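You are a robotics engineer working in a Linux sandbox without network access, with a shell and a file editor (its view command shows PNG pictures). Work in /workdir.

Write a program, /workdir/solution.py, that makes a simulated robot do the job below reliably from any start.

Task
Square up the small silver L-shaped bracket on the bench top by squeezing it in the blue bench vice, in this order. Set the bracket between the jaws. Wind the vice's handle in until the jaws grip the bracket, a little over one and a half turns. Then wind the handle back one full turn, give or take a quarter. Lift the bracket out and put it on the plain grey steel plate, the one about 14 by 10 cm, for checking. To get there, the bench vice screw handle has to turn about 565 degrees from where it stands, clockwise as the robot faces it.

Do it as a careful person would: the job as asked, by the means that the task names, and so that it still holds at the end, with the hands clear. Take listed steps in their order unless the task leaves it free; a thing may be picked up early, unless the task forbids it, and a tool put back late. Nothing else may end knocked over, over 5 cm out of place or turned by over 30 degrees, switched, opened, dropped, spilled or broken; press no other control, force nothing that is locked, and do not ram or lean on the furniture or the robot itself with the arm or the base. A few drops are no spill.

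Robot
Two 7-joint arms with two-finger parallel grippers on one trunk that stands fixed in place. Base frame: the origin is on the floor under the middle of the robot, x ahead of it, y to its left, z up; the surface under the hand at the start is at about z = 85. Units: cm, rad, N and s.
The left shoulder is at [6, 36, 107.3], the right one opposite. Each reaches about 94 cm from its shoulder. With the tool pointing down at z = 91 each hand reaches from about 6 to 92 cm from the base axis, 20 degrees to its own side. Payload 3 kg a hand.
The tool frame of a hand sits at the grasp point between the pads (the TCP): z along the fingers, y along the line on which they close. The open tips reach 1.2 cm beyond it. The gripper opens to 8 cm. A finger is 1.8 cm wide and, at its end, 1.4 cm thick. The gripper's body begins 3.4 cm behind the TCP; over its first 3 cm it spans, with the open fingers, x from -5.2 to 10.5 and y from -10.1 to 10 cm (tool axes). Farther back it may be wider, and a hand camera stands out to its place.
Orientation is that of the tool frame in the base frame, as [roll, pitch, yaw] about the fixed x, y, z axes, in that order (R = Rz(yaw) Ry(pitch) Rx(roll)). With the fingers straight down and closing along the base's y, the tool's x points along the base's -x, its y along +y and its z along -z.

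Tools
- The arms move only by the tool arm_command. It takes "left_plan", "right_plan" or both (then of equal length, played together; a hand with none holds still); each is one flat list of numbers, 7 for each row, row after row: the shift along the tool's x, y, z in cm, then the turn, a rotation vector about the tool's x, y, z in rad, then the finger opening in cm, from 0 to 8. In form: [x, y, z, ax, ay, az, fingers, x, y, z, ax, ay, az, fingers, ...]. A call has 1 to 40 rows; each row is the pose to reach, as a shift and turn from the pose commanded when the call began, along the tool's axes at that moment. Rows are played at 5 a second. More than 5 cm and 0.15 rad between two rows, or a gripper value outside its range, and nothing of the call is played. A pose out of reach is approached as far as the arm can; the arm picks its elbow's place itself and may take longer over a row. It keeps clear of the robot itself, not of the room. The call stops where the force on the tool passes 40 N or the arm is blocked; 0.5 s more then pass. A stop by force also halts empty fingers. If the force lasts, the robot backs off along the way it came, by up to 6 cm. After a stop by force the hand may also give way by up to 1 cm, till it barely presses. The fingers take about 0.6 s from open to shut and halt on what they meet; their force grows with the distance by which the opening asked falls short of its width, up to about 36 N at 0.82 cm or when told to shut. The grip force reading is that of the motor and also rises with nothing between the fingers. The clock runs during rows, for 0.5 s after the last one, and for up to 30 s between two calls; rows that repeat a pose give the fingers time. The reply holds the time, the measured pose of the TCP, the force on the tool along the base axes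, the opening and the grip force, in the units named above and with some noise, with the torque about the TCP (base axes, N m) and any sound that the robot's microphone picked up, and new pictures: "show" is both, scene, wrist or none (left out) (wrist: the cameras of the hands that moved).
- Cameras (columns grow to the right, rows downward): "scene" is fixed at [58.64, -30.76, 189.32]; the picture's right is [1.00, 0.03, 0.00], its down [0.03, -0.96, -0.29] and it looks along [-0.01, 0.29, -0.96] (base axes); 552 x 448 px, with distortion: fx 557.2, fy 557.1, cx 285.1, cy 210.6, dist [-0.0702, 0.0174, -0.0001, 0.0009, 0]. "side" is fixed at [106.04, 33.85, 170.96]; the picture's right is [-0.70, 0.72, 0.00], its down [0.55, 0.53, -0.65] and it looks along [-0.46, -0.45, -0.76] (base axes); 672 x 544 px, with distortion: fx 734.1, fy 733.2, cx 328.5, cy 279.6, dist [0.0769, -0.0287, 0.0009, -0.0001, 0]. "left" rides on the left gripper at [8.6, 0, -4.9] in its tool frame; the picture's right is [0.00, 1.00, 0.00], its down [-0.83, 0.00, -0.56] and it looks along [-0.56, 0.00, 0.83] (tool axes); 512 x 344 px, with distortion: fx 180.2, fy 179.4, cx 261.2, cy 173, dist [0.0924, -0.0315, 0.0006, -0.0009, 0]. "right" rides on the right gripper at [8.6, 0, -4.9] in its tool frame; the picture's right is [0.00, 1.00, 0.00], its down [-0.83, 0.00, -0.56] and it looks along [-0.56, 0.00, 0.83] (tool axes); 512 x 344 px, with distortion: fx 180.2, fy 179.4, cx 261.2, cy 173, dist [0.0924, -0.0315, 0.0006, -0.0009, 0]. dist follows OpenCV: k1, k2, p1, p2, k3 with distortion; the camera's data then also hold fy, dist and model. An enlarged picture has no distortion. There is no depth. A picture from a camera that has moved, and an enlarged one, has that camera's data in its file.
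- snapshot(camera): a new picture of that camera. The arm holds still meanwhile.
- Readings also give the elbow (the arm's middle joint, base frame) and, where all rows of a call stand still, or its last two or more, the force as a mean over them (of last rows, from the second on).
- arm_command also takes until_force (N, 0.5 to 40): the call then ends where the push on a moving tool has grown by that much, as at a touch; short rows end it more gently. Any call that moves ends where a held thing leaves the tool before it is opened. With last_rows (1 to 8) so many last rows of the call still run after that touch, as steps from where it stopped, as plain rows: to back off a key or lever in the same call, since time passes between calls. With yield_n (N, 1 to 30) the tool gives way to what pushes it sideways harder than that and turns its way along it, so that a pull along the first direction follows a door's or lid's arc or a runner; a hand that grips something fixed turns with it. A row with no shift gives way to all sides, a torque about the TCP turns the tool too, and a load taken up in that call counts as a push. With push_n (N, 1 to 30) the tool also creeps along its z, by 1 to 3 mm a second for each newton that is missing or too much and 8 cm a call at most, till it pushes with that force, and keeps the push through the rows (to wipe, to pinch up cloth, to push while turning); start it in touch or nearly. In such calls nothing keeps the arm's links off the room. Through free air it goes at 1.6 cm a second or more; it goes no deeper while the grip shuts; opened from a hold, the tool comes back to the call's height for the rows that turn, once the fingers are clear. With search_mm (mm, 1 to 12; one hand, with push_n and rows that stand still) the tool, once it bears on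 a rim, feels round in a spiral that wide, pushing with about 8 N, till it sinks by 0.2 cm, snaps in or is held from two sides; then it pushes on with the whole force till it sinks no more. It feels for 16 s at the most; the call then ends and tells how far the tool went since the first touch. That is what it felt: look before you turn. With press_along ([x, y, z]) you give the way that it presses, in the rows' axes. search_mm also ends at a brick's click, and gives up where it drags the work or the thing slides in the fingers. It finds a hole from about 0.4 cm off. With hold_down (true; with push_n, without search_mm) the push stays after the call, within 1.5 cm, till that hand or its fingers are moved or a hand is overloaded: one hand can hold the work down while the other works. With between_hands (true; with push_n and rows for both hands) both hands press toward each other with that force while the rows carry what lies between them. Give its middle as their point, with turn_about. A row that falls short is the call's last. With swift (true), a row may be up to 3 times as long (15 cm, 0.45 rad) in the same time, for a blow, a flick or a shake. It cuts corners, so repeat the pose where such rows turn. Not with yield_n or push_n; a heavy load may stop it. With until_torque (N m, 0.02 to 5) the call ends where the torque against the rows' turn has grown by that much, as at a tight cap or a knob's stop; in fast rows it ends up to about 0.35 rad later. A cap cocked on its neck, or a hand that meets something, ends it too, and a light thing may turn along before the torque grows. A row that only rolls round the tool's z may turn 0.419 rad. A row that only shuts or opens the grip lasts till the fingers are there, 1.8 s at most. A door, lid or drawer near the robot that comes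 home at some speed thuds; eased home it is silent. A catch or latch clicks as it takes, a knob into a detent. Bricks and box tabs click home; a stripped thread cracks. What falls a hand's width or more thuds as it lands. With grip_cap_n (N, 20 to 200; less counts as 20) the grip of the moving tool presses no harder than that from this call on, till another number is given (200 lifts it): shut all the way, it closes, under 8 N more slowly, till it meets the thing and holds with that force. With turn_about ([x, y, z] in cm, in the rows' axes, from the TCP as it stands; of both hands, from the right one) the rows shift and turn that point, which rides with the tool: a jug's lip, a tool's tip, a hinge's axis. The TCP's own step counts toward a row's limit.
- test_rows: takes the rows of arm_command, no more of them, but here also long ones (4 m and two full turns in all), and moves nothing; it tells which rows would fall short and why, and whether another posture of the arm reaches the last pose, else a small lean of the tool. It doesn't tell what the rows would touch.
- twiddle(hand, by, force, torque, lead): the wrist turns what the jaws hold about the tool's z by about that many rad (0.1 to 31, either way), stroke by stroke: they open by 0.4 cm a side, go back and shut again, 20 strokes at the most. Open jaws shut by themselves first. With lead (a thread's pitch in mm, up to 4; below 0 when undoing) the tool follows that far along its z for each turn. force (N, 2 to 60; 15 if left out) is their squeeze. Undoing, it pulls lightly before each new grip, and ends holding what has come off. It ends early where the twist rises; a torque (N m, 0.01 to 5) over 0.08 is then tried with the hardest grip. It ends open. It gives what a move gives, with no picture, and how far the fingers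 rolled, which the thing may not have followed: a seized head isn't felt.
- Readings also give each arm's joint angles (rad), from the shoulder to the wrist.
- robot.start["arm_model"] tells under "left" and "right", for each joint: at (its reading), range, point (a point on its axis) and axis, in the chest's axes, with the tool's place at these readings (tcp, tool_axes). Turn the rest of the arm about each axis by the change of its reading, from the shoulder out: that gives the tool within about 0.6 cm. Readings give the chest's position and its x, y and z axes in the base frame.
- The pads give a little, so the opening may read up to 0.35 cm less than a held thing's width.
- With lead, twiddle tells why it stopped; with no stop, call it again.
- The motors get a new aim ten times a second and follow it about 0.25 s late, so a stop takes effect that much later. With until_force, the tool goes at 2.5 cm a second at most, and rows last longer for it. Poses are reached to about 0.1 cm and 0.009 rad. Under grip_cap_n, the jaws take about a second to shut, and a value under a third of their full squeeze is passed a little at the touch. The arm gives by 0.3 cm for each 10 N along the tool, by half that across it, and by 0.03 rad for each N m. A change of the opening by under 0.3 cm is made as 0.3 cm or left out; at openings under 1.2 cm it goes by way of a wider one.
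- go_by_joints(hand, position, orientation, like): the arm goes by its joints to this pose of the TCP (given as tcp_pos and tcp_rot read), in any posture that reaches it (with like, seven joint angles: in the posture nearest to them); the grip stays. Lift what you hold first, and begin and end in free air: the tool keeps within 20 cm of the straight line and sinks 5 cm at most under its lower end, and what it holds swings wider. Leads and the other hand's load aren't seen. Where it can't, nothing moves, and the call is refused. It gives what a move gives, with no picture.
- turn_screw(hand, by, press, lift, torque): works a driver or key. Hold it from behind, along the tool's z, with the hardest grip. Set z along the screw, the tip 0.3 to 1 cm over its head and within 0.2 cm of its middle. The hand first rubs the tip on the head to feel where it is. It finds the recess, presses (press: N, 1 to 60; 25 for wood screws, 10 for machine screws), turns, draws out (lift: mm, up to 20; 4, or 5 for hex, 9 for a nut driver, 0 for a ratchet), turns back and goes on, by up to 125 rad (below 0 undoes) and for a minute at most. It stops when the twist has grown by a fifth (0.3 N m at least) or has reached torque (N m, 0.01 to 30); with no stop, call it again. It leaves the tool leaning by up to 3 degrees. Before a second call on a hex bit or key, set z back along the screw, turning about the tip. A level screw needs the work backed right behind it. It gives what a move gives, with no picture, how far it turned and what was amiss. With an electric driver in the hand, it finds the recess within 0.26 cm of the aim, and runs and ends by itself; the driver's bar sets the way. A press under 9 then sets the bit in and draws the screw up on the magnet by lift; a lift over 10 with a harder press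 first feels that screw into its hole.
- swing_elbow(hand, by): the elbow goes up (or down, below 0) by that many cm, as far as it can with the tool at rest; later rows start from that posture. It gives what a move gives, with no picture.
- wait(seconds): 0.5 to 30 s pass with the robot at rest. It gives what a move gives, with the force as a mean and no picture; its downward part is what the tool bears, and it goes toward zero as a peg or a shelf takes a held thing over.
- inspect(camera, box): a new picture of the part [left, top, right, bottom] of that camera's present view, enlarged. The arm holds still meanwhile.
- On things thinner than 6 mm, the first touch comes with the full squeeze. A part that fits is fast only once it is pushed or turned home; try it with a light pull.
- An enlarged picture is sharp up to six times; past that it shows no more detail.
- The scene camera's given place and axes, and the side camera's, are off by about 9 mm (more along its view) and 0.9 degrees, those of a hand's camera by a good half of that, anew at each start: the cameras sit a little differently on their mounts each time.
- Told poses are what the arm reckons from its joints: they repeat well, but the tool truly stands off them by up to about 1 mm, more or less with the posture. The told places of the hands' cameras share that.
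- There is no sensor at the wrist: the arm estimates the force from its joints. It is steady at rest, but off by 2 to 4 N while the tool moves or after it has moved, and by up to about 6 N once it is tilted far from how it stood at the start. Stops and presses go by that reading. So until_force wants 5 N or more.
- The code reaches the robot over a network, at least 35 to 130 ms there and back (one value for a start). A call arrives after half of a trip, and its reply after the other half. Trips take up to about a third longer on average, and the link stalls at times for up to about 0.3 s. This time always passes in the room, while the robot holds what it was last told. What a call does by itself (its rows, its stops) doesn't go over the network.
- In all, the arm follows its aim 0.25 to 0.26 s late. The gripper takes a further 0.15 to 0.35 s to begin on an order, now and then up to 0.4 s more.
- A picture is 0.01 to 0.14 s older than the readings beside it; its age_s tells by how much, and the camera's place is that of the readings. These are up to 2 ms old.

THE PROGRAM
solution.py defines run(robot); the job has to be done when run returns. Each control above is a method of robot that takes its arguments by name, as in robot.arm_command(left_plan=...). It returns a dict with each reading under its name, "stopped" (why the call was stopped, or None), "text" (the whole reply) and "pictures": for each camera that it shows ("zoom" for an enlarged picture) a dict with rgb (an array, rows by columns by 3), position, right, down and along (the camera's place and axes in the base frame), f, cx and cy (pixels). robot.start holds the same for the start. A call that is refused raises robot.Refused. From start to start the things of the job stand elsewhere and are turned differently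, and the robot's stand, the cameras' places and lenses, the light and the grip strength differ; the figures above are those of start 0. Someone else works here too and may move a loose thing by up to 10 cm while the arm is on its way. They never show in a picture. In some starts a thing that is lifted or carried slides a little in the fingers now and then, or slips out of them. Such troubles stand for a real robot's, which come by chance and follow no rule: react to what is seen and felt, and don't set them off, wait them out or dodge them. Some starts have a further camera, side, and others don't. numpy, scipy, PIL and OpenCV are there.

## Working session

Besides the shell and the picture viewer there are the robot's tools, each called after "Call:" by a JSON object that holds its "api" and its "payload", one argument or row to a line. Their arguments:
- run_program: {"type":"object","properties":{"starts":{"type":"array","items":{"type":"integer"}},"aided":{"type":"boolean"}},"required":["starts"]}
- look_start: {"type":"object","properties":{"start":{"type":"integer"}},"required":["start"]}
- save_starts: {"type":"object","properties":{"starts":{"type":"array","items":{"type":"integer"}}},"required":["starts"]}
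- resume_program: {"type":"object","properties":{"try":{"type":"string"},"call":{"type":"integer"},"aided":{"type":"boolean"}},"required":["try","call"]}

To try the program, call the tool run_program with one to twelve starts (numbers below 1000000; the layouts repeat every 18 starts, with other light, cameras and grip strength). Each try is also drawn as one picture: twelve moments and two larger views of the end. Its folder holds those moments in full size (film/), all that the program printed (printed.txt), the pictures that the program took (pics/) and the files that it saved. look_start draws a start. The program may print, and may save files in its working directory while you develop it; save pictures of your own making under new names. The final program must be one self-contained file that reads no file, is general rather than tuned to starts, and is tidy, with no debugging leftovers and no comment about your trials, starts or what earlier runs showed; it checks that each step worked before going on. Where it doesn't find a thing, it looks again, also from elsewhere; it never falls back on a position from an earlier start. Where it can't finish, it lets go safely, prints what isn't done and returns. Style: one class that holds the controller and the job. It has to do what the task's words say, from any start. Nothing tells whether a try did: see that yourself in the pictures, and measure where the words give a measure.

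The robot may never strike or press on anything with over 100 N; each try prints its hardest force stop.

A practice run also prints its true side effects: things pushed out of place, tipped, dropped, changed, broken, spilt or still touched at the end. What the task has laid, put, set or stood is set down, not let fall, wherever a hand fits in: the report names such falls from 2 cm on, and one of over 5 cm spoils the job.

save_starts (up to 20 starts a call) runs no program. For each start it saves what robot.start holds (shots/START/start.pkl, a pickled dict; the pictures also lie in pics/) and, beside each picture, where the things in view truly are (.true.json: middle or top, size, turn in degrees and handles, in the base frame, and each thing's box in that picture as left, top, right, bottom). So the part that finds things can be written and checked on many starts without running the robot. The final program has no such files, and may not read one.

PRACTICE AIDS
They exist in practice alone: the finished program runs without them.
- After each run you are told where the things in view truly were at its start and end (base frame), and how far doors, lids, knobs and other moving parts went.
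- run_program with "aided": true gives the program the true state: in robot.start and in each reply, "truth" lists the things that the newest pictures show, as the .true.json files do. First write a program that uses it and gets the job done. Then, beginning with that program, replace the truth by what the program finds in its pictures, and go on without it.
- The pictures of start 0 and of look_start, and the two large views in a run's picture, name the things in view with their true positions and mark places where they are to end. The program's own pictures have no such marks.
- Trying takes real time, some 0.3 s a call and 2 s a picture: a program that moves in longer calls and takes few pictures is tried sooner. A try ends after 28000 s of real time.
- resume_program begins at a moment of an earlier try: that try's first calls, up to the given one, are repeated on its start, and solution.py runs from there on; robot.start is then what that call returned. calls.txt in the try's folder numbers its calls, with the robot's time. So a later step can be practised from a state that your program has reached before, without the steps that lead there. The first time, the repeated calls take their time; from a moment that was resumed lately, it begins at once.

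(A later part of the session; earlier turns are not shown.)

Call:
{"api": "run_program", "payload": {
  "starts": [0,1,2,3,4,5,6,7,8,9,10,11],
  "aided": true
}}

```text
start 0: the program ran to its end; ended at 45 s after 39 calls; force stops 0; side effects: none; picture: runs/006_start0/film.png
truly, at the start (base frame, cm): rough bracket middle [85.0, -11.0, 87.0], turned 90.0 degrees; bench vice top [79.7, 10.0, 95.3], turned -90.0 degrees; bench vice screw handle middle [56.9, 10.0, 97.3], turned to -0.0 degrees (shut 0.0, open 360.0); bright steel plate middle [84.0, -26.0, 85.6], turned -180.0 degrees; bench vice jaw middle [74.4, 10.0, 94.7], slid to -0.0 (shut 1.1, open -5.0); sanding block middle [65.0, -40.0, 86.5], turned 90.0 degrees
truly, at the end (base frame, cm): rough bracket middle [80.3, -10.7, 87.0], turned 118.0 degrees; bench vice top [79.7, 10.0, 95.3], turned -90.0 degrees; bench vice screw handle middle [56.9, 10.0, 97.3], turned to -0.0 degrees (shut 0.0, open 360.0); bright steel plate middle [84.0, -26.0, 85.6], turned -180.0 degrees; bench vice jaw middle [74.4, 10.0, 94.7], slid to -0.0 (shut 1.1, open -5.0); rusty flange middle [98.0, -14.0, 86.2], turned 90.0 degrees; ultrasonic bath timer dial middle [111.1, -11.0, 90.5], turned to 0.0 degrees (shut 0.0, open 60.0); oily gear middle [97.0, -37.5, 86.2], turned 99.0 degrees; rusty shaft middle [80.0, -43.0, 86.1], turned 90.0 degrees; sanding block middle [65.0, -40.0, 86.5], turned 90.0 degrees; oily gear middle [97.0, -45.0, 86.2], turned 90.0 degrees
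truly, parts that move: bench vice screw handle turns from 0 (shut) to 360 (open) degrees: -0 at the start, -0 to -0 on the way, -0 at the end; bench vice jaw slides from 11 (shut) to -50 (open) mm: -0 at the start, -0 to -0 on the way, -0 at the end; ultrasonic bath timer dial turns from 0 (shut) to 60 (open) degrees: 0 at the start, 0 to 0 on the way, 0 at the end
 0.   ] F [0.6, 0.0, -0.3] T [-0.12, 0.14, 0.0] gap 7.99 0.0 [-1.2  0.7  1.6  2.  -0.8  0.8 -3.1]  
   T [85.0, -11.0, 87.0] 90.0 0 rel [ 16.99  11.04 -24.96]
r 36.8 [80.01, -10.92, 96.78] e [ 0.01  0.08 -0.02] [-0.001  0.006  0.005] F [0.2, 0.3, 0.0] T [-0.24, 0.1, 0.03] gap 7.99 0.1 [-0.3  0.8  0.8  1.5 -1.1  0.7 -2.2]  
   T [85.0, -11.0, 87.0] 90.0 0 rel [ 4.99 -0.08 -9.78]
r 38.0 [82.43, -11.08, 91.78] e [-0.07 -0.08 -0.02] [ 0.001 -0.003 -0.005] F [-1.1, -0.3, 1.0] T [-0.07, 0.05, 0.11] gap 7.99 0.0 [-0.2  1.   0.8  1.4 -1.2  0.7 -2.1]  
r 40.2 [83.54, -11.0, 87.77] e [ 0.04  0.   -0.03] [-0.001 -0.003  0.004] F [-0.2, 2.2, 0.3] T [-0.49, 0.05, 0.0] gap 7.99 0.0 [-0.2  1.1  0.7  1.3 -1.2  0.7 -2.1]  
   T [85.0, -11.0, 87.0] 90.0 0 rel [ 1.46  0.   -0.77]
r 41.9 [83.49, -11.01, 87.91] e [-0.01 -0.01  0.11] [-0.001  0.004 -0.005] F [-2.0, 0.9, 4.9] T [-0.48, 0.01, -0.02] gap 6.0 36.2 [-0.2  1.   0.7  1.3 -1.2  0.7 -2.1]  
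   T [85.0, -11.0, 87.0] 90.0 0 rel [ 1.51  0.01 -0.91]
r 43.2 [83.5, -10.98, 90.77] e [ 0.    0.02 -0.03] [-0.001 -0.     0.004] F [0.0, 2.3, -0.3] T [-0.42, 0.2, -0.21] gap 6.0 36.3 [-0.2  1.   0.7  1.3 -1.2  0.7 -2.2]  
   T [85.0, -11.0, 89.8] 90.0 0 rel [ 1.5  -0.02 -0.97]
r 45.2 [79.78, -10.24, 97.87] e [ 1.58 -0.24 -3.13] [-0.001 -0.001  0.001] F [-0.1, 1.4, 0.2] T [-0.26, -0.06, -0.06] gap 1.01 0.0 [-0.3  0.8  0.8  1.5 -1.2  0.8 -2.1] stopped in row 6 (right hand): the held thing left the tool; the commanded pose is now the measured one 
   T [80.3, -10.7, 87.0] 118.0 0 rel [  0.52  -0.46 -10.87]
time_s: 45.2
left_tcp_pos: [54.94, 36.02, 115.9]
left_tcp_rot: [3.14, -0.178, 0.0]
left_ft_force: [-1.3, -0.4, -0.8]
left_wrist_torque: [0.1, 0.17, -0.18]
left_finger_gap: 7.99
left_gripper_force: 0.0
left_joint angles: [-1.916, 0.691, 2.155, 2.199, -0.654, 1.243, -2.649]
left_elbow: [6.89, 54.0, 134.6]
right_tcp_pos: [79.78, -10.24, 97.87]
right_tcp_rot: [3.14, -0.525, 0.002]
right_ft_force: [-0.1, 1.4, 0.2]
right_wrist_torque: [-0.26, -0.06, -0.06]
right_finger_gap: 1.01
right_gripper_force: 0.0
right_joint angles: [-0.29, 0.824, 0.845, 1.515, -1.154, 0.75, -2.14]
right_elbow: [33.52, -37.8, 124.8]
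right joints allow a turn about the tool's z of: [5.236, -1.396]
chest position: [-0.01, -0.01, 107.32]
chest axes: [[1.0, 0.0, 0.0], [0.0, 1.0, -0.0001], [0.0, 0.0001, 1.0]]
stopped in row 6 (right hand): the held thing left the tool; the commanded pose is now the measured one
   T [80.3, -10.7, 87.0] 118.0 0 rel [  0.52  -0.46 -10.87]

start 1: the program ran to its end; ended at 75 s after 59 calls; force stops 0; side effects: none; picture: runs/006_start1/film.png
truly, at the start (base frame, cm): rough bracket middle [85.0, -11.0, 87.0], turned 90.0 degrees; bench vice top [79.7, 10.0, 95.3], turned -90.0 degrees; bench vice screw handle middle [56.9, 10.0, 97.3], turned to -0.0 degrees (shut 0.0, open 360.0); bright steel plate middle [84.0, -26.0, 85.6], turned -180.0 degrees; sanding block middle [65.0, -40.0, 86.5], turned 90.0 degrees; bench vice jaw middle [74.4, 10.0, 94.7], slid to -0.0 (shut 1.1, open -5.0); rusty shaft middle [80.0, -43.0, 86.1], turned 90.0 degrees
truly, at the end (base frame, cm): rough bracket middle [84.1, -26.0, 88.2], turned 90.0 degrees; bench vice top [79.7, 10.0, 95.3], turned -90.0 degrees; bench vice screw handle middle [56.9, 10.0, 97.3], turned to -0.0 degrees (shut 0.0, open 360.0); bright steel plate middle [84.0, -26.0, 85.6], turned -180.0 degrees; rusty shaft middle [80.0, -43.0, 86.1], turned 90.0 degrees; sanding block middle [65.0, -40.0, 86.5], turned 90.0 degrees; oily gear middle [97.0, -37.5, 86.2], turned 99.0 degrees; rusty flange middle [98.0, -14.0, 86.2], turned 90.0 degrees; oily gear middle [97.0, -45.0, 86.2], turned 90.0 degrees; ultrasonic bath start button middle [111.6, -21.0, 90.0], slid to -0.0 (shut 0.0, open 0.4); ultrasonic bath timer dial middle [111.1, -11.0, 90.5], turned to 0.0 degrees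 (shut 0.0, open 60.0); bench vice jaw middle [74.4, 10.0, 94.7], slid to -0.0 (shut 1.1, open -5.0); spring centre punch middle [87.0, -59.7, 85.8], turned 95.0 degrees; oilstone middle [80.0, -62.0, 86.0], turned 86.0 degrees; number punch middle [96.0, -63.7, 85.6], turned -94.0 degrees; ultrasonic bath lid middle [121.5, -18.0, 99.4], turned to -0.0 degrees (shut 0.0, open 105.0)
truly, parts that move: bench vice screw handle turns from 0 (shut) to 360 (open) degrees: -0 at the start, -0 to -0 on the way, -0 at the end; bench vice jaw slides from 11 (shut) to -50 (open) mm: -0 at the start, -0 to -0 on the way, -0 at the end; ultrasonic bath timer dial turns from 0 (shut) to 60 (open) degrees: 0 at the start, 0 to 0 on the way, 0 at the end; ultrasonic bath start button slides from 0 (shut) to 4 (open) mm: -0 at the start, -0 to -0 on the way, -0 at the end; ultrasonic bath lid turns from 0 (shut) to 105 (open) degrees: -0 at the start, -0 to -0 on the way, -0 at the end
9.87, 98.12] e [0. 0. 0.] [ 0.    -0.001  0.   ] F [-0.3, 1.1, 0.4] T [-0.11, -0.11, 0.01] gap 8.0 0.1 [ 0.2  1.1  0.8  1.  -1.2  1.  -2.1]  
   T [79.6, 9.9, 97.3] 90.0 0 rel [ 1.48  0.03 -0.82]
r 55.6 [75.02, 9.85, 104.96] e [ 0.02  0.   -0.04] [-0.     0.001  0.   ] F [0.5, 2.1, 0.9] T [0.02, 0.01, -0.11] gap 8.0 0.1 [ 0.2  0.9  0.8  1.1 -1.1  1.1 -2.1]  
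   T [79.6, 9.9, 97.3] 90.0 0 rel [ 4.58  0.05 -7.66]
r 56.6 [78.03, 9.87, 101.19] e [-0.09  0.    0.07] [-0.     0.001  0.   ] F [-0.5, 2.9, 1.1] T [-0.18, -0.15, -0.17] gap 8.0 0.0 [ 0.2  1.   0.8  0.9 -1.1  1.1 -2.1]  
r 58.4 [78.25, 9.88, 98.06] e [ 0.13  0.01 -0.06] [ 0.    -0.001  0.   ] F [-1.0, 1.6, 1.2] T [-0.12, -0.15, 0.01] gap 8.0 0.1 [ 0.2  1.1  0.8  1.  -1.1  1.  -2.1]  
r 60.1 [78.07, 9.86, 98.11] e [-0.05 -0.01 -0.01] [ 0.002 -0.001 -0.001] F [0.6, 0.1, 0.4] T [0.17, 0.04, -0.09] gap 6.01 37.3 [ 0.2  1.1  0.8  1.  -1.1  1.  -2.1]  
r 61.4 [78.11, 9.79, 101.12] e [-0.01 -0.08  0.  ] [-0.003 -0.001 -0.002] F [0.1, 2.8, -1.5] T [-0.22, -0.15, -0.22] gap 6.01 37.2 [ 0.2  1.   0.8  0.9 -1.1  1.  -2.1]  
   T [79.6, 9.8, 100.3] 90.0 0 rel [ 1.49  0.01 -0.82]
r 64.9 [78.34, -10.89, 100.98] e [ 0.14  0.11 -0.02] [0.001 0.004 0.002] F [-0.8, 3.6, -1.6] T [-0.16, -0.11, -0.27] gap 6.01 37.6 [-0.3  0.7  0.9  1.6 -1.1  0.8 -2.2]  
   T [79.9, -10.9, 100.1] 90.0 0 rel [ 1.56 -0.01 -0.88]
r 67.9 [80.06, -25.95, 94.93] e [ 0.06  0.05 -0.07] [0.001 0.004 0.003] F [0.0, 3.1, 1.2] T [-0.12, 0.07, -0.13] gap 6.01 37.4 [-0.6  0.8  0.8  1.7 -1.1  0.6 -2.3]  
   T [81.6, -26.0, 94.1] 90.0 0 rel [ 1.54 -0.05 -0.83]
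[ 84.  -26.   85.6]
r 69.3 [82.47, -26.07, 90.63] e [-0.03 -0.07  0.03] [-0.001 -0.007  0.002] F [-1.9, 1.1, 0.1] T [-0.02, -0.27, -0.01] gap 6.01 36.9 [-0.5  0.9  0.8  1.6 -1.2  0.5 -2.3]  
r 71.6 [82.53, -26.03, 89.05] e [ 0.03 -0.03  1.45] [0.005 0.001 0.001] F [-0.5, 0.7, 1.5] T [-0.06, -0.25, 0.03] gap 6.01 36.9 [-0.5  0.9  0.7  1.6 -1.2  0.5 -2.3] stopped in row 9 (right hand): the force on the tool changed by as much as was asked; the commanded pose now lies on the row's line, as far along as the tool got 
r 73.2 [82.53, -26.03, 89.04] e [ 0.    0.   -0.01] [ 0.    -0.     0.002] F [-0.8, 0.6, 1.6] T [-0.01, -0.18, 0.02] gap 8.0 0.0 [-0.5  0.9  0.7  1.6 -1.2  0.5 -2.3]  
r 74.9 [78.99, -25.98, 97.6] e [-0.01  0.02  0.  ] [-0.006 -0.001 -0.007] F [-0.8, 1.0, 2.6] T [-0.05, -0.01, -0.06] gap 8.0 0.1 [-0.6  0.7  0.9  1.7 -1.1  0.6 -2.3]  
   T [84.1, -26.0, 88.2] 90.0 0 rel [ 5.11 -0.02 -9.4 ]

start 2: the program ran to its end; ended at 75 s after 59 calls; force stops 0; side effects: none; picture: runs/006_start2/film.png
truly, at the start (base frame, cm): rough bracket middle [85.0, -11.0, 87.0], turned 90.0 degrees; bench vice top [79.7, 10.0, 95.3], turned -90.0 degrees; bench vice screw handle middle [56.9, 10.0, 97.3], turned to -0.0 degrees (shut 0.0, open 360.0); bright steel plate middle [84.0, -26.0, 85.6], turned 180.0 degrees; bench vice jaw middle [74.4, 10.0, 94.7], slid to -0.0 (shut 1.1, open -5.0); sanding block middle [65.0, -40.0, 86.5], turned 90.0 degrees
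truly, at the end (base frame, cm): rough bracket middle [84.0, -26.0, 88.2], turned 89.0 degrees; bench vice top [79.7, 10.0, 95.3], turned -90.0 degrees; bench vice screw handle middle [56.9, 10.0, 97.3], turned to -0.0 degrees (shut 0.0, open 360.0); bright steel plate middle [84.0, -26.0, 85.6], turned -180.0 degrees; rusty shaft middle [80.0, -43.0, 86.1], turned 90.0 degrees; sanding block middle [65.0, -40.0, 86.5], turned 90.0 degrees; oily gear middle [97.0, -37.5, 86.2], turned 99.0 degrees; rusty flange middle [98.0, -14.0, 86.2], turned 90.0 degrees; oily gear middle [97.0, -45.0, 86.2], turned 90.0 degrees; ultrasonic bath start button middle [111.5, -21.0, 90.0], slid to -0.0 (shut 0.0, open 0.4); ultrasonic bath timer dial middle [111.1, -11.0, 90.5], turned to 0.0 degrees (shut 0.0, open 60.0); bench vice jaw middle [74.4, 10.0, 94.7], slid to -0.0 (shut 1.1, open -5.0); spring centre punch middle [87.0, -59.8, 85.8], turned 95.0 degrees; oilstone middle [80.0, -62.0, 86.0], turned 86.0 degrees; number punch middle [96.0, -63.8, 85.6], turned -94.0 degrees; ultrasonic bath lid middle [121.5, -18.0, 99.4], turned to -0.0 degrees (shut 0.0, open 105.0)
truly, parts that move: bench vice screw handle turns from 0 (shut) to 360 (open) degrees: -0 at the start, -0 to -0 on the way, -0 at the end; bench vice jaw slides from 11 (shut) to -50 (open) mm: -0 at the start, -0 to -0 on the way, -0 at the end; ultrasonic bath timer dial turns from 0 (shut) to 60 (open) degrees: 0 at the start, 0 to 0 on the way, 0 at the end; ultrasonic bath start button slides from 0 (shut) to 4 (open) mm: -0 at the start, -0 to -0 on the way, -0 at the end; ultrasonic bath lid turns from 0 (shut) to 105 (open) degrees: -0 at the start, -0 to -0 on the way, -0 at the end
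 as the tool got 
r 55.0 [78.2, 9.93, 98.03] e [0. 0. 0.] [0. 0. 0.] F [-1.4, 0.2, -0.6] T [0.07, 0.04, 0.05] gap 7.99 0.0 [ 0.3  1.   0.7  1.  -1.1  1.  -2.1]  
   T [79.7, 10.0, 97.3] 89.0 0 rel [ 1.5   0.07 -0.73]
r 56.5 [74.99, 9.85, 104.99] e [-0.01  0.   -0.01] [-0.003  0.003  0.001] F [-1.6, 1.9, -0.4] T [0.05, 0.07, -0.05] gap 7.99 0.2 [ 0.2  0.9  0.7  1.1 -1.   1.  -2.1]  
   T [79.7, 10.0, 97.3] 89.0 0 rel [ 4.71  0.15 -7.69]
r 57.5 [78.21, 9.91, 101.03] e [ 0.01 -0.02  0.  ] [ 0.002 -0.002  0.   ] F [-0.4, -0.3, 0.2] T [0.03, 0.16, 0.12] gap 7.99 0.0 [ 0.3  1.   0.7  0.9 -1.   1.  -2.1]  
r 59.3 [78.2, 9.97, 98.0] e [ 0.    0.04 -0.03] [ 0.002 -0.002  0.   ] F [-0.8, 0.7, 0.7] T [-0.05, -0.05, 0.21] gap 7.99 0.0 [ 0.3  1.   0.7  1.  -1.   1.  -2.1]  
r 61.1 [78.25, 9.93, 98.09] e [0.05 0.   0.06] [-0.006  0.003 -0.001] F [-0.7, 0.3, -0.6] T [-0.01, -0.03, 0.11] gap 6.0 41.2 [ 0.3  1.   0.7  1.  -1.   1.  -2.1]  
r 62.2 [78.22, 9.88, 100.93] e [ 0.02 -0.05 -0.1 ] [ 0.003 -0.    -0.002] F [-1.0, 1.0, -0.4] T [-0.07, 0.21, -0.03] gap 6.0 40.8 [ 0.3  1.   0.7  0.9 -1.   1.  -2.1]  
   T [79.8, 10.0, 100.1] 89.0 0 rel [ 1.58  0.12 -0.83]
r 65.7 [78.16, -10.9, 101.11] e [-0.04  0.1   0.11] [ 0.003 -0.001 -0.   ] F [-1.6, 2.4, -0.3] T [-0.07, 0.12, -0.15] gap 6.0 40.5 [-0.3  0.7  0.7  1.6 -1.   0.7 -2.2]  
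   T [79.8, -10.8, 100.3] 89.0 0 rel [ 1.64  0.1  -0.81]
r 68.6 [80.08, -26.01, 94.96] e [ 0.08 -0.01 -0.04] [-0.005  0.002 -0.001] F [-0.8, 1.0, -0.9] T [0.0, 0.11, 0.18] gap 6.0 40.9 [-0.5  0.7  0.7  1.7 -1.   0.5 -2.3]  
   T [81.7, -26.0, 94.1] 89.0 0 rel [ 1.62  0.01 -0.86]
[ 84.  -26.   85.6]
r 70.0 [82.49, -26.01, 90.58] e [-0.01 -0.01 -0.02] [ 0.003 -0.    -0.   ] F [-1.3, 1.5, -0.2] T [-0.03, 0.1, -0.03] gap 6.0 41.3 [-0.4  0.8  0.6  1.6 -1.1  0.5 -2.3]  
r 72.2 [82.56, -26.08, 89.02] e [ 0.06 -0.08  1.42] [ 0.001 -0.    -0.001] F [-1.0, 1.5, 0.0] T [-0.09, -0.05, 0.19] gap 6.0 40.7 [-0.4  0.9  0.6  1.6 -1.1  0.5 -2.3] stopped in row 8 (right hand): the force on the tool changed by as much as was asked; the commanded pose now lies on the row's line, as far along as the tool got 
r 73.8 [82.45, -26.03, 89.01] e [-0.11  0.05 -0.01] [0. 0. 0.] F [-1.2, 1.1, -0.1] T [0.03, -0.02, 0.17] gap 7.99 0.1 [-0.4  0.9  0.6  1.6 -1.1  0.5 -2.3]  
r 75.4 [79.06, -26.03, 97.59] e [ 0.06 -0.03 -0.01] [0. 0. 0.] F [-1.0, -0.1, -0.2] T [0.1, 0.18, 0.03] gap 7.99 0.1 [-0.5  0.6  0.7  1.8 -1.   0.5 -2.4]  
   T [84.0, -26.0, 88.2] 89.0 0 rel [ 4.94  0.03 -9.39]

start 3: the program ran to its end; ended at 41 s after 32 calls; force stops 0; side effects: rough bracket1 is still touched; rough bracket1 was dragged, not carried; picture: runs/006_start3/film.png
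truly, at the start (base frame, cm): rough bracket middle [85.0, -11.0, 87.0], turned 90.0 degrees; bench vice top [79.7, 10.0, 95.3], turned -90.0 degrees; bench vice screw handle middle [56.9, 10.0, 97.3], turned to -0.0 degrees (shut 0.0, open 360.0); bright steel plate middle [84.0, -26.0, 85.6], turned -180.0 degrees; bench vice jaw middle [74.4, 10.0, 94.7], slid to -0.0 (shut 1.1, open -5.0); sanding block middle [65.0, -40.0, 86.5], turned 90.0 degrees; rusty shaft middle [80.0, -43.0, 86.1], turned 90.0 degrees
truly, at the end (base frame, cm): rough bracket middle [85.2, -16.1, 87.0], turned 92.0 degrees; bench vice top [79.7, 10.0, 95.3], turned -90.0 degrees; bench vice screw handle middle [56.9, 10.0, 97.3], turned to -0.0 degrees (shut 0.0, open 360.0); bright steel plate middle [84.0, -26.0, 85.6], turned -180.0 degrees; rusty flange middle [98.0, -14.0, 86.2], turned 90.0 degrees; bench vice jaw middle [74.4, 10.0, 94.7], slid to -0.0 (shut 1.1, open -5.0); ultrasonic bath timer dial middle [111.1, -11.0, 90.5], turned to 0.0 degrees (shut 0.0, open 60.0); ultrasonic bath start button middle [111.6, -21.0, 90.0], slid to -0.0 (shut 0.0, open 0.4); oily gear middle [97.0, -37.5, 86.2], turned 99.0 degrees; rusty shaft middle [80.0, -43.0, 86.1], turned 90.0 degrees; sanding block middle [65.0, -40.0, 86.5], turned 90.0 degrees; oily gear middle [97.0, -45.0, 86.2], turned 90.0 degrees; ultrasonic bath lid middle [121.5, -18.0, 99.4], turned to -0.0 degrees (shut 0.0, open 105.0); blue rag middle [119.7, 14.2, 85.1], its own corners [[131.0, 5.3, 85.1], [128.8, 24.9, 85.1], [109.1, 22.8, 85.2], [111.3, 3.2, 85.2]], 100% lying open
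truly, parts that move: bench vice screw handle turns from 0 (shut) to 360 (open) degrees: -0 at the start, -0 to -0 on the way, -0 at the end; bench vice jaw slides from 11 (shut) to -50 (open) mm: -0 at the start, -0 to -0 on the way, -0 at the end; ultrasonic bath timer dial turns from 0 (shut) to 60 (open) degrees: 0 at the start, 0 to 0 on the way, 0 at the end; ultrasonic bath start button slides from 0 (shut) to 4 (open) mm: -0 at the start, -0 to -0 on the way, -0 at the end; ultrasonic bath lid turns from 0 (shut) to 105 (open) degrees: -0 at the start, -0 to -0 on the way, -0 at the end
1.6 [72.01, 14.04, 109.97] e [ 0.01  0.04 -0.03] [0.    0.002 0.003] F [-2.0, 0.9, -0.5] T [0.07, -0.41, 0.12] gap 8.0 0.1 [ 0.1  0.2  0.2  1.9 -0.5  0.5 -2.4]  
l 15.0 [67.99, 21.92, 112.03] e [-0.01 -0.08  0.03] [ 0.    -0.002 -0.003] F [1.1, 1.1, 0.1] T [-0.2, -0.1, 0.09] gap 8.0 0.0 [-1.2  0.7  1.6  2.  -0.8  0.9 -3.1]  
l 17.0 [73.01, 10.05, 106.92] e [ 0.01  0.05 -0.08] [ 0.003 -0.003  0.002] F [-0.6, -0.1, -0.3] T [0.08, -0.34, 0.14] gap 8.0 0.0 [-0.5  0.6  1.   1.8 -1.   0.8 -2.1]  
l 18.8 [72.99, 10.01, 107.0] e [-0.01  0.01  0.  ] [-0.004  0.002 -0.   ] F [0.8, 0.1, -1.3] T [0.04, -0.14, 0.17] gap 8.0 0.1 [-0.3  0.8  1.1  1.4 -0.7  1.3 -2.4]  
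l 21.4 [55.05, 36.03, 116.1] e [0.05 0.03 0.1 ] [-0.002 -0.    -0.002] F [1.2, -0.7, 0.5] T [0.13, -0.01, 0.16] gap 8.0 0.1 [-1.9  0.7  2.1  2.2 -0.7  1.3 -2.6]  
r 24.3 [62.02, -22.04, 111.93] e [ 0.02 -0.04 -0.07] [ 0.002  0.001 -0.002] F [-1.2, -0.6, 0.7] T [0.01, 0.05, 0.07] gap 8.0 0.0 [ 0.2  0.1  0.   1.9  0.   1.2 -1. ]  
r 27.1 [65.98, -14.06, 109.99] e [-0.02 -0.06 -0.01] [-0.003 -0.003  0.   ] F [-2.0, 1.0, -0.4] T [-0.29, -0.01, -0.12] gap 8.0 0.0 [ 0.3  0.2  0.1  1.7 -0.4  1.2 -1.6]  
r 29.7 [69.98, -14.01, 110.06] e [-0.02 -0.01  0.06] [ 0.004  0.002 -0.   ] F [-0.7, 1.5, -0.5] T [-0.26, -0.14, -0.1] gap 8.0 0.1 [ 0.1  0.4  0.3  1.5 -0.1  1.3 -2.8]  
r 31.7 [71.95, -13.96, 109.94] e [-0.05  0.04 -0.06] [-0.001  0.007  0.002] F [-0.4, 0.3, -1.5] T [-0.05, 0.1, -0.33] gap 8.0 0.1 [ 0.2  0.2  0.2  1.9 -0.5  0.5 -2.4]  
r 35.1 [67.98, -21.98, 111.97] e [-0.02  0.02 -0.03] [-0.004 -0.005 -0.005] F [-0.2, -1.3, -0.5] T [0.04, -0.05, -0.22] gap 8.0 0.1 [-1.2  0.6  1.6  2.  -0.7  0.8 -3.1]  
   T [85.0, -11.0, 87.0] 90.0 0 rel [ 17.02  10.98 -24.97]
r 37.6 [79.95, -10.93, 96.84] e [-0.05  0.07  0.04] [0.001 0.002 0.003] F [-0.6, -0.6, -1.0] T [0.05, 0.14, -0.15] gap 8.0 0.0 [-0.3  0.8  0.8  1.5 -1.1  0.7 -2.2]  
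   T [85.0, -11.0, 87.0] 90.0 0 rel [ 5.05 -0.07 -9.84]
r 38.8 [82.55, -10.92, 91.9] e [0.05 0.08 0.1 ] [0.001 0.002 0.004] F [-1.2, -0.2, 0.5] T [0.01, 0.12, 0.01] gap 8.0 0.0 [-0.2  0.9  0.7  1.4 -1.1  0.7 -2.2]  
r 40.6 [82.98, -11.04, 90.25] e [-0.52 -0.04  2.45] [-0.007 -0.005 -0.004] F [-0.5, -0.9, 0.6] T [0.11, 0.19, -0.07] gap 8.0 0.1 [-0.2  1.   0.7  1.4 -1.2  0.7 -2.2] stopped in row 3 (right hand): the force on the tool changed by as much as was asked; the commanded pose now lies on the row's line, as far along as the tool got 
   T [85.2, -16.1, 87.0] 92.0 0 rel [ 2.22 -5.06 -3.25]

start 4: the program ran to its end; ended at 66 s after 53 calls; force stops 0; side effects: rough bracket was let fall 3 cm into its place; picture: runs/006_start4/film.png
truly, at the start (base frame, cm): rough bracket middle [85.0, -11.0, 87.0], turned 90.0 degrees; bench vice top [79.7, 10.0, 95.3], turned -90.0 degrees; bench vice screw handle middle [56.9, 10.0, 97.3], turned to -0.0 degrees (shut 0.0, open 360.0); bright steel plate middle [84.0, -26.0, 85.6], turned 180.0 degrees; bench vice jaw middle [74.4, 10.0, 94.7], slid to -0.0 (shut 1.1, open -5.0); sanding block middle [65.0, -40.0, 86.5], turned 90.0 degrees
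truly, at the end (base frame, cm): rough bracket middle [79.7, 6.1, 97.3], turned 90.0 degrees; bench vice top [79.7, 10.0, 95.3], turned -90.0 degrees; bench vice screw handle middle [56.9, 10.0, 97.3], turned to -0.0 degrees (shut 0.0, open 360.0); bright steel plate middle [84.0, -26.0, 85.6], turned 180.0 degrees; bench vice jaw middle [74.4, 10.0, 94.7], slid to -0.0 (shut 1.1, open -5.0); rusty flange middle [98.0, -14.0, 86.2], turned 90.0 degrees; ultrasonic bath timer dial middle [111.1, -11.0, 90.5], turned to 0.0 degrees (shut 0.0, open 60.0); ultrasonic bath start button middle [111.5, -21.0, 90.0], slid to -0.0 (shut 0.0, open 0.4)
truly, parts that move: bench vice screw handle turns from 0 (shut) to 360 (open) degrees: -0 at the start, -0 to -0 on the way, -0 at the end; bench vice jaw slides from 11 (shut) to -50 (open) mm: -0 at the start, -0 to -0 on the way, -0 at the end; ultrasonic bath timer dial turns from 0 (shut) to 60 (open) degrees: 0 at the start, 0 to 0 on the way, 0 at the end; ultrasonic bath start button slides from 0 (shut) to 4 (open) mm: -0 at the start, -0 to -0 on the way, -0 at the end; ultrasonic bath lid turns from 0 (shut) to 105 (open) degrees: -0 at the start, -0 to -0 on the way, -0 at the end
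sked; the commanded pose now lies on the row's line, as far along as the tool got 
r 56.2 [78.17, 9.89, 98.06] e [0. 0. 0.] [0. 0. 0.] F [-1.5, -1.0, 1.8] T [0.16, 0.02, 0.07] gap 8.0 0.0 [ 0.2  1.1  0.7  1.  -1.1  1.  -2.1]  
   T [79.8, 9.9, 97.3] 90.0 0 rel [ 1.63  0.01 -0.76]
r 57.6 [75.04, 9.89, 105.02] e [0.04 0.04 0.02] [-0.     0.005  0.002] F [-1.3, -0.1, 0.3] T [-0.01, 0.17, 0.09] gap 8.0 0.0 [ 0.2  0.9  0.8  1.1 -1.   1.  -2.1]  
   T [79.8, 9.9, 97.3] 90.0 0 rel [ 4.76  0.01 -7.72]
r 58.7 [78.12, 9.89, 101.08] e [-0.05  0.    0.02] [-0.004  0.002  0.   ] F [-1.8, -1.7, 0.3] T [0.06, -0.01, 0.13] gap 8.0 0.0 [ 0.3  1.   0.7  0.9 -1.1  1.  -2.1]  
r 60.4 [78.26, 9.87, 98.03] e [ 0.09 -0.02 -0.03] [ 0.003 -0.003  0.   ] F [-0.6, 0.2, 2.7] T [-0.09, 0.25, -0.09] gap 8.0 0.0 [ 0.2  1.   0.7  1.  -1.1  1.  -2.1]  
r 62.2 [78.09, 9.88, 98.05] e [-0.08 -0.01 -0.01] [ 0.    -0.004  0.002] F [-0.7, 0.9, 1.9] T [-0.16, 0.22, -0.05] gap 6.02 35.8 [ 0.2  1.   0.7  1.  -1.1  1.  -2.1]  
r 63.5 [78.2, 9.89, 101.04] e [ 0.03  0.   -0.02] [-0.001 -0.001 -0.004] F [-2.4, 0.2, 0.0] T [-0.11, -0.02, 0.02] gap 6.02 35.8 [ 0.3  1.   0.7  0.9 -1.1  1.  -2.1]  
   T [79.9, 9.9, 100.3] 89.0 0 rel [ 1.7   0.01 -0.74]
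r 65.3 [78.18, 2.34, 101.03] e [-0.02 13.34  0.03] [-0.001 -0.    -0.005] F [-2.4, -0.5, 0.9] T [-0.01, -0.12, 0.11] gap 0.0 27.9 [ 0.   0.9  0.8  1.3 -1.1  0.9 -2.1] stopped in row 6 (right hand): the held thing left the tool; the commanded pose is now the measured one 
   T [79.7, 6.1, 97.3] 90.0 0 rel [ 1.52  3.76 -3.73]
time_s: 65.3
left_tcp_pos: [55.05, 35.84, 116.1]
left_tcp_rot: [3.14, -0.173, 0.007]
left_ft_force: [2.2, 1.0, -0.8]
left_wrist_torque: [-0.25, 0.21, -0.05]
left_finger_gap: 8.0
left_gripper_force: 0.1
left_joint angles: [-1.93, 0.665, 2.164, 2.192, -0.627, 1.237, -2.658]
left_elbow: [6.8, 53.31, 134.99]
right_tcp_pos: [78.18, 2.34, 101.03]
right_tcp_rot: [3.14, -0.524, -0.004]
right_ft_force: [-2.4, -0.5, 0.9]
right_wrist_torque: [-0.01, -0.12, 0.11]
right_finger_gap: 0.0
right_gripper_force: 27.9
right_joint angles: [0.024, 0.871, 0.766, 1.265, -1.072, 0.909, -2.103]
right_elbow: [33.9, -29.58, 123.11]
right joints allow a turn about the tool's z of: [4.363, -1.571]
chest position: [-0.01, -0.03, 107.3]
chest axes: [[1.0, -0.0001, 0.0], [0.0001, 1.0, 0.0001], [0.0, -0.0001, 1.0]]
stopped in row 6 (right hand): the held thing left the tool; the commanded pose is now the measured one
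   T [79.7, 6.1, 97.3] 90.0 0 rel [ 1.52  3.76 -3.73]

start 5: the program ran to its end; ended at 44 s after 39 calls; force stops 0; side effects: none; picture: runs/006_start5/film.png
truly, at the start (base frame, cm): rough bracket middle [80.0, -16.0, 87.0], turned 90.0 degrees; bench vice top [74.7, 5.0, 95.3], turned -90.0 degrees; bench vice screw handle middle [51.9, 5.0, 97.3], turned to -0.0 degrees (shut 0.0, open 360.0); bright steel plate middle [79.0, -31.0, 85.6], turned -180.0 degrees; bench vice jaw middle [69.4, 5.0, 94.7], slid to -0.0 (shut 1.1, open -5.0); sanding block middle [60.0, -45.0, 86.5], turned 90.0 degrees; rusty shaft middle [75.0, -48.0, 86.1], turned 90.0 degrees; rusty flange middle [93.0, -19.0, 86.2], turned 90.0 degrees; oily gear middle [92.0, -42.5, 86.2], turned 99.0 degrees
truly, at the end (base frame, cm): rough bracket middle [78.9, -15.8, 87.0], turned 88.0 degrees; bench vice top [74.7, 5.0, 95.3], turned -90.0 degrees; bench vice screw handle middle [51.9, 5.0, 97.3], turned to -0.0 degrees (shut 0.0, open 360.0); bright steel plate middle [79.0, -31.0, 85.6], turned -180.0 degrees; rusty flange middle [93.0, -19.0, 86.2], turned 90.0 degrees; bench vice jaw middle [69.4, 5.0, 94.7], slid to -0.0 (shut 1.1, open -5.0); ultrasonic bath timer dial middle [106.2, -16.0, 90.5], turned to 0.0 degrees (shut 0.0, open 60.0); ultrasonic bath start button middle [106.6, -26.0, 90.0], slid to -0.0 (shut 0.0, open 0.4); oily gear middle [92.0, -42.5, 86.2], turned 99.0 degrees; rusty shaft middle [75.0, -48.0, 86.1], turned 90.0 degrees; sanding block middle [60.0, -45.0, 86.5], turned 90.0 degrees; oily gear middle [92.0, -50.0, 86.2], turned 90.0 degrees; ultrasonic bath lid middle [116.5, -23.0, 99.4], turned to -0.0 degrees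 (shut 0.0, open 105.0)
truly, parts that move: bench vice screw handle turns from 0 (shut) to 360 (open) degrees: -0 at the start, -0 to -0 on the way, -0 at the end; bench vice jaw slides from 11 (shut) to -50 (open) mm: -0 at the start, -0 to -0 on the way, -0 at the end; ultrasonic bath timer dial turns from 0 (shut) to 60 (open) degrees: 0 at the start, 0 to 0 on the way, 0 at the end; ultrasonic bath start button slides from 0 (shut) to 4 (open) mm: -0 at the start, -0 to -0 on the way, -0 at the end; ultrasonic bath lid turns from 0 (shut) to 105 (open) degrees: -0 at the start, -0 to -0 on the way, -0 at the end
2] F [-0.5, -0.1, 1.0] T [-0.09, 0.01, -0.03] gap 7.99 0.2 [-1.2  0.7  1.6  2.  -0.8  0.9 -3.1]  
   T [80.0, -16.0, 87.0] 90.0 0 rel [ 12.01   6.05 -25.03]
r 36.4 [75.08, -15.97, 96.75] e [ 0.08  0.03 -0.05] [-0.003 -0.001  0.002] F [0.2, 0.3, -0.1] T [-0.05, -0.03, -0.05] gap 7.99 0.1 [-0.5  0.7  0.9  1.8 -1.2  0.6 -2.1]  
   T [80.0, -16.0, 87.0] 90.0 0 rel [ 4.92 -0.03 -9.75]
r 37.7 [77.48, -16.01, 91.79] e [-0.02 -0.01 -0.01] [-0.001 -0.001  0.003] F [-0.3, -0.3, 0.4] T [0.06, 0.01, 0.02] gap 7.99 0.0 [-0.4  0.8  0.8  1.7 -1.3  0.6 -2.1]  
r 39.9 [78.45, -15.97, 87.82] e [-0.05  0.03  0.02] [ 0.003  0.002 -0.002] F [0.0, -1.0, -0.5] T [0.08, -0.05, 0.11] gap 7.99 0.0 [-0.4  0.9  0.7  1.6 -1.3  0.6 -2. ]  
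   T [80.0, -16.0, 87.0] 90.0 0 rel [ 1.55 -0.03 -0.82]
r 41.6 [78.59, -16.01, 87.83] e [ 0.09 -0.01  0.03] [ 0.004  0.002 -0.003] F [-0.5, -0.9, -0.5] T [0.06, -0.15, 0.04] gap 5.98 44.9 [-0.4  0.9  0.7  1.6 -1.3  0.6 -2. ]  
   T [80.0, -16.1, 87.0] 90.0 0 rel [ 1.41 -0.09 -0.83]
r 42.8 [78.39, -16.0, 90.73] e [-0.11  0.   -0.07] [-0.003 -0.001  0.005] F [0.4, 0.5, -2.3] T [-0.04, -0.05, -0.07] gap 5.98 44.4 [-0.4  0.8  0.8  1.7 -1.3  0.6 -2.1]  
   T [79.9, -16.1, 89.9] 90.0 0 rel [ 1.51 -0.1  -0.83]
r 44.3 [75.9, -15.47, 95.66] e [ 2.7  -0.47 -5.34] [-0.001  0.004 -0.002] F [0.1, -0.6, -0.2] T [0.0, -0.06, 0.01] gap 0.99 0.1 [-0.5  0.7  0.9  1.8 -1.2  0.6 -2.1] stopped in row 4 (right hand): the held thing left the tool; the commanded pose is now the measured one 
   T [78.9, -15.8, 87.0] 88.0 0 rel [ 3.   -0.33 -8.66]
time_s: 44.3
left_tcp_pos: [54.85, 36.0, 115.93]
left_tcp_rot: [3.136, -0.169, 0.007]
left_ft_force: [-1.1, 0.7, -1.6]
left_wrist_torque: [-0.16, 0.07, -0.06]
left_finger_gap: 7.99
left_gripper_force: 0.0
left_joint angles: [-1.862, 0.74, 2.131, 2.19, -0.696, 1.285, -2.609]
left_elbow: [7.51, 55.31, 133.6]
right_tcp_pos: [75.9, -15.47, 95.66]
right_tcp_rot: [3.141, -0.52, -0.002]
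right_ft_force: [0.1, -0.6, -0.2]
right_wrist_torque: [0.0, -0.06, 0.01]
right_finger_gap: 0.99
right_gripper_force: 0.1
right_joint angles: [-0.459, 0.717, 0.869, 1.761, -1.204, 0.632, -2.072]
right_elbow: [31.01, -41.3, 127.59]
right joints allow a turn about the tool's z of: [5.411, -1.571]
chest position: [-0.0, 0.0, 107.29]
chest axes: [[1.0, 0.0, 0.0], [0.0, 1.0, 0.0001], [0.0, -0.0001, 1.0]]
stopped in row 4 (right hand): the held thing left the tool; the commanded pose is now the measured one
   T [78.9, -15.8, 87.0] 88.0 0 rel [ 3.   -0.33 -8.66]

start 6: the program ran to its end; ended at 75 s after 59 calls; force stops 0; side effects: none; picture: runs/006_start6/film.png
truly, at the start (base frame, cm): rough bracket middle [85.0, -11.0, 87.0], turned 90.0 degrees; bench vice top [79.7, 10.0, 95.3], turned -90.0 degrees; bench vice screw handle middle [56.9, 10.0, 97.3], turned to -0.0 degrees (shut 0.0, open 360.0); bright steel plate middle [84.0, -26.0, 85.6], turned -180.0 degrees; bench vice jaw middle [74.4, 10.0, 94.7], slid to -0.0 (shut 1.1, open -5.0); sanding block middle [65.0, -40.0, 86.5], turned 90.0 degrees
truly, at the end (base frame, cm): rough bracket middle [84.2, -26.2, 88.2], turned 90.0 degrees; bench vice top [79.7, 10.0, 95.3], turned -90.0 degrees; bench vice screw handle middle [56.9, 10.0, 97.3], turned to -0.0 degrees (shut 0.0, open 360.0); bright steel plate middle [84.0, -26.0, 85.6], turned -180.0 degrees; rusty shaft middle [80.0, -43.0, 86.1], turned 90.0 degrees; sanding block middle [65.0, -40.0, 86.5], turned 90.0 degrees; oily gear middle [97.0, -37.5, 86.2], turned 99.0 degrees; rusty flange middle [98.0, -14.0, 86.2], turned 90.0 degrees; oily gear middle [97.0, -45.0, 86.2], turned 90.0 degrees; ultrasonic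 bath start button middle [111.6, -21.0, 90.0], slid to -0.0 (shut 0.0, open 0.4); ultrasonic bath timer dial middle [111.1, -11.0, 90.5], turned to 0.0 degrees (shut 0.0, open 60.0); bench vice jaw middle [74.4, 10.0, 94.7], slid to -0.0 (shut 1.1, open -5.0); spring centre punch middle [87.0, -59.7, 85.8], turned 95.0 degrees; oilstone middle [80.0, -62.0, 86.0], turned 86.0 degrees; ultrasonic bath lid middle [121.5, -18.0, 99.4], turned to -0.0 degrees (shut 0.0, open 105.0)
truly, parts that move: bench vice screw handle turns from 0 (shut) to 360 (open) degrees: -0 at the start, -0 to -0 on the way, -0 at the end; bench vice jaw slides from 11 (shut) to -50 (open) mm: -0 at the start, -0 to -0 on the way, -0 at the end; ultrasonic bath timer dial turns from 0 (shut) to 60 (open) degrees: 0 at the start, 0 to 0 on the way, 0 at the end; ultrasonic bath start button slides from 0 (shut) to 4 (open) mm: -0 at the start, -0 to -0 on the way, -0 at the end; ultrasonic bath lid turns from 0 (shut) to 105 (open) degrees: -0 at the start, -0 to -0 on the way, -0 at the end
got 
r 54.9 [78.22, 9.89, 98.21] e [ 0.01 -0.01 -0.01] [-0.003  0.009 -0.001] F [0.9, 0.5, 1.9] T [0.04, 0.16, 0.16] gap 7.99 0.0 [ 0.2  1.1  0.8  0.9 -1.2  1.  -2.1]  
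   T [79.8, 9.8, 97.3] 90.0 0 rel [ 1.58 -0.09 -0.91]
r 56.4 [74.97, 9.78, 105.03] e [-0.03 -0.07  0.03] [0.    0.001 0.   ] F [-1.1, -0.4, 1.6] T [0.06, -0.16, 0.06] gap 7.99 0.0 [ 0.2  0.9  0.8  1.1 -1.1  1.1 -2.1]  
   T [79.8, 9.8, 97.3] 90.0 0 rel [ 4.83  0.02 -7.73]
r 57.4 [78.23, 9.95, 101.16] e [ 0.02  0.05 -0.06] [ 0.003 -0.004  0.001] F [-1.5, -0.6, 0.1] T [0.06, -0.24, 0.13] gap 7.99 0.0 [ 0.2  1.1  0.8  0.9 -1.1  1.1 -2.1]  
r 59.2 [78.26, 9.82, 98.22] e [ 0.05 -0.08  0.  ] [-0.002  0.004 -0.   ] F [0.2, 0.1, 0.3] T [-0.01, 0.08, 0.08] gap 7.99 0.0 [ 0.2  1.1  0.8  1.  -1.2  1.  -2.1]  
r 60.9 [78.15, 9.96, 98.16] e [-0.06  0.06 -0.06] [-0.    -0.002  0.001] F [0.1, -0.4, 0.0] T [0.1, 0.04, 0.1] gap 5.98 34.8 [ 0.2  1.1  0.8  1.  -1.2  1.  -2.1]  
r 62.3 [78.19, 9.9, 101.33] e [-0.02  0.    0.11] [-0.    -0.005 -0.004] F [0.8, -0.8, -2.8] T [-0.01, 0.1, -0.29] gap 5.98 34.8 [ 0.2  1.   0.8  0.9 -1.1  1.1 -2.1]  
   T [79.9, 9.8, 100.5] 90.0 0 rel [ 1.71 -0.1  -0.83]
r 65.7 [78.3, -10.95, 100.93] e [ 0.1   0.05 -0.07] [-0.001  0.002  0.005] F [0.6, 0.4, 0.9] T [-0.21, 0.14, 0.05] gap 5.98 35.2 [-0.4  0.7  0.9  1.6 -1.1  0.8 -2.2]  
   T [80.0, -11.1, 100.1] 90.0 0 rel [ 1.7  -0.15 -0.83]
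r 68.6 [80.02, -25.97, 94.96] e [ 0.02  0.03 -0.04] [ 0.001  0.002 -0.001] F [1.1, 0.5, 0.6] T [0.09, 0.14, 0.07] gap 5.98 34.7 [-0.6  0.8  0.8  1.7 -1.1  0.6 -2.3]  
   T [81.7, -26.2, 94.1] 90.0 0 rel [ 1.68 -0.23 -0.86]
[ 84.  -26.   85.6]
r 70.0 [82.48, -26.05, 90.58] e [-0.02 -0.05 -0.02] [ 0.001  0.002 -0.001] F [0.4, 0.5, 1.1] T [-0.01, 0.19, 0.17] gap 5.98 34.8 [-0.5  0.9  0.8  1.6 -1.2  0.6 -2.3]  
r 72.2 [82.51, -26.0, 89.02] e [0.01 0.   1.42] [-0.001 -0.003 -0.003] F [0.5, 0.8, 2.8] T [-0.03, 0.13, 0.43] gap 5.98 34.6 [-0.5  0.9  0.8  1.6 -1.2  0.5 -2.3] stopped in row 8 (right hand): the force on the tool changed by as much as was asked; the commanded pose now lies on the row's line, as far along as the tool got 
r 73.7 [82.51, -26.01, 89.02] e [ 0.   -0.01  0.  ] [-0.    -0.     0.009] F [0.1, 0.3, 2.7] T [-0.02, 0.11, 0.4] gap 7.99 0.0 [-0.5  0.9  0.8  1.6 -1.2  0.5 -2.3]  
r 75.3 [79.0, -26.09, 97.62] e [ 0.   -0.09  0.02] [0. 0. 0.] F [0.6, 0.2, 1.8] T [-0.13, 0.02, -0.02] gap 7.99 0.0 [-0.6  0.7  0.9  1.7 -1.1  0.6 -2.3]  
   T [84.2, -26.2, 88.2] 90.0 0 rel [ 5.2  -0.11 -9.42]

start 7: the program ran to its end; ended at 38 s after 26 calls; force stops 0; side effects: none; picture: runs/006_start7/film.png
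truly, at the start (base frame, cm): rough bracket middle [90.0, -6.0, 87.0], turned 90.0 degrees; bench vice top [84.7, 15.0, 95.3], turned -90.0 degrees; bench vice screw handle middle [61.9, 15.0, 97.3], turned to -0.0 degrees (shut 0.0, open 360.0); bright steel plate middle [89.0, -21.0, 85.6], turned -180.0 degrees; sanding block middle [70.0, -35.0, 86.5], turned 90.0 degrees; rusty shaft middle [85.0, -38.0, 86.1], turned 90.0 degrees
truly, at the end (base frame, cm): rough bracket middle [90.0, -6.0, 87.0], turned 90.0 degrees; bench vice top [84.7, 15.0, 95.3], turned -90.0 degrees; bench vice screw handle middle [61.9, 15.0, 97.3], turned to -0.0 degrees (shut 0.0, open 360.0); bright steel plate middle [89.0, -21.0, 85.6], turned -180.0 degrees; sanding block middle [70.0, -35.0, 86.5], turned 90.0 degrees; rusty shaft middle [85.0, -38.0, 86.1], turned 90.0 degrees; bench vice jaw middle [79.4, 15.0, 94.7], slid to -0.0 (shut 1.1, open -5.0); oily gear middle [102.0, -32.5, 86.2], turned 99.0 degrees
truly, parts that move: bench vice screw handle turns from 0 (shut) to 360 (open) degrees: -0 at the start, -0 to -0 on the way, -0 at the end; bench vice jaw slides from 11 (shut) to -50 (open) mm: -0 at the start, -0 to -0 on the way, -0 at the end
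r 2.1 [55.01, -29.88, 116.01] e [0.01 0.12 0.01] [0. 0. 0.] F [0.0, 0.5, -0.7] T [-0.15, -0.14, -0.01] gap 8.0 0.1 [ 0.1 -0.2  0.   2.1  0.   1.3  0.1]  
l 5.1 [61.92, 21.98, 112.04] e [-0.08 -0.02  0.04] [-0.001 -0.004  0.   ] F [-1.4, 0.2, 0.1] T [-0.15, -0.22, 0.06] gap 8.0 0.0 [ 0.2  0.1  0.1  1.9 -0.   1.2 -1. ]  
l 7.8 [66.09, 14.02, 109.95] e [ 0.09  0.02 -0.05] [-0.003  0.004  0.001] F [0.1, 1.8, -0.6] T [-0.05, -0.07, 0.14] gap 8.0 0.0 [ 0.3  0.2  0.2  1.7 -0.4  1.2 -1.6]  
l 10.5 [70.04, 13.96, 110.02] e [ 0.04 -0.04  0.02] [ 0.002 -0.002 -0.002] F [-0.5, -0.7, -0.4] T [-0.09, -0.12, 0.01] gap 8.0 0.0 [ 0.1  0.4  0.3  1.5 -0.1  1.3 -2.7]  
l 12.6 [71.93, 14.02, 110.0] e [-0.07  0.02  0.  ] [0.001 0.005 0.005] F [-2.1, 1.1, -1.2] T [-0.13, -0.35, -0.08] gap 8.0 0.0 [ 0.1  0.2  0.2  1.9 -0.5  0.5 -2.4]  
l 16.1 [68.02, 22.01, 112.01] e [0.02 0.01 0.01] [ 0.004 -0.005  0.002] F [-1.6, -0.6, -0.3] T [0.03, -0.21, 0.03] gap 8.0 0.1 [-1.2  0.7  1.6  2.  -0.8  0.8 -3.1]  
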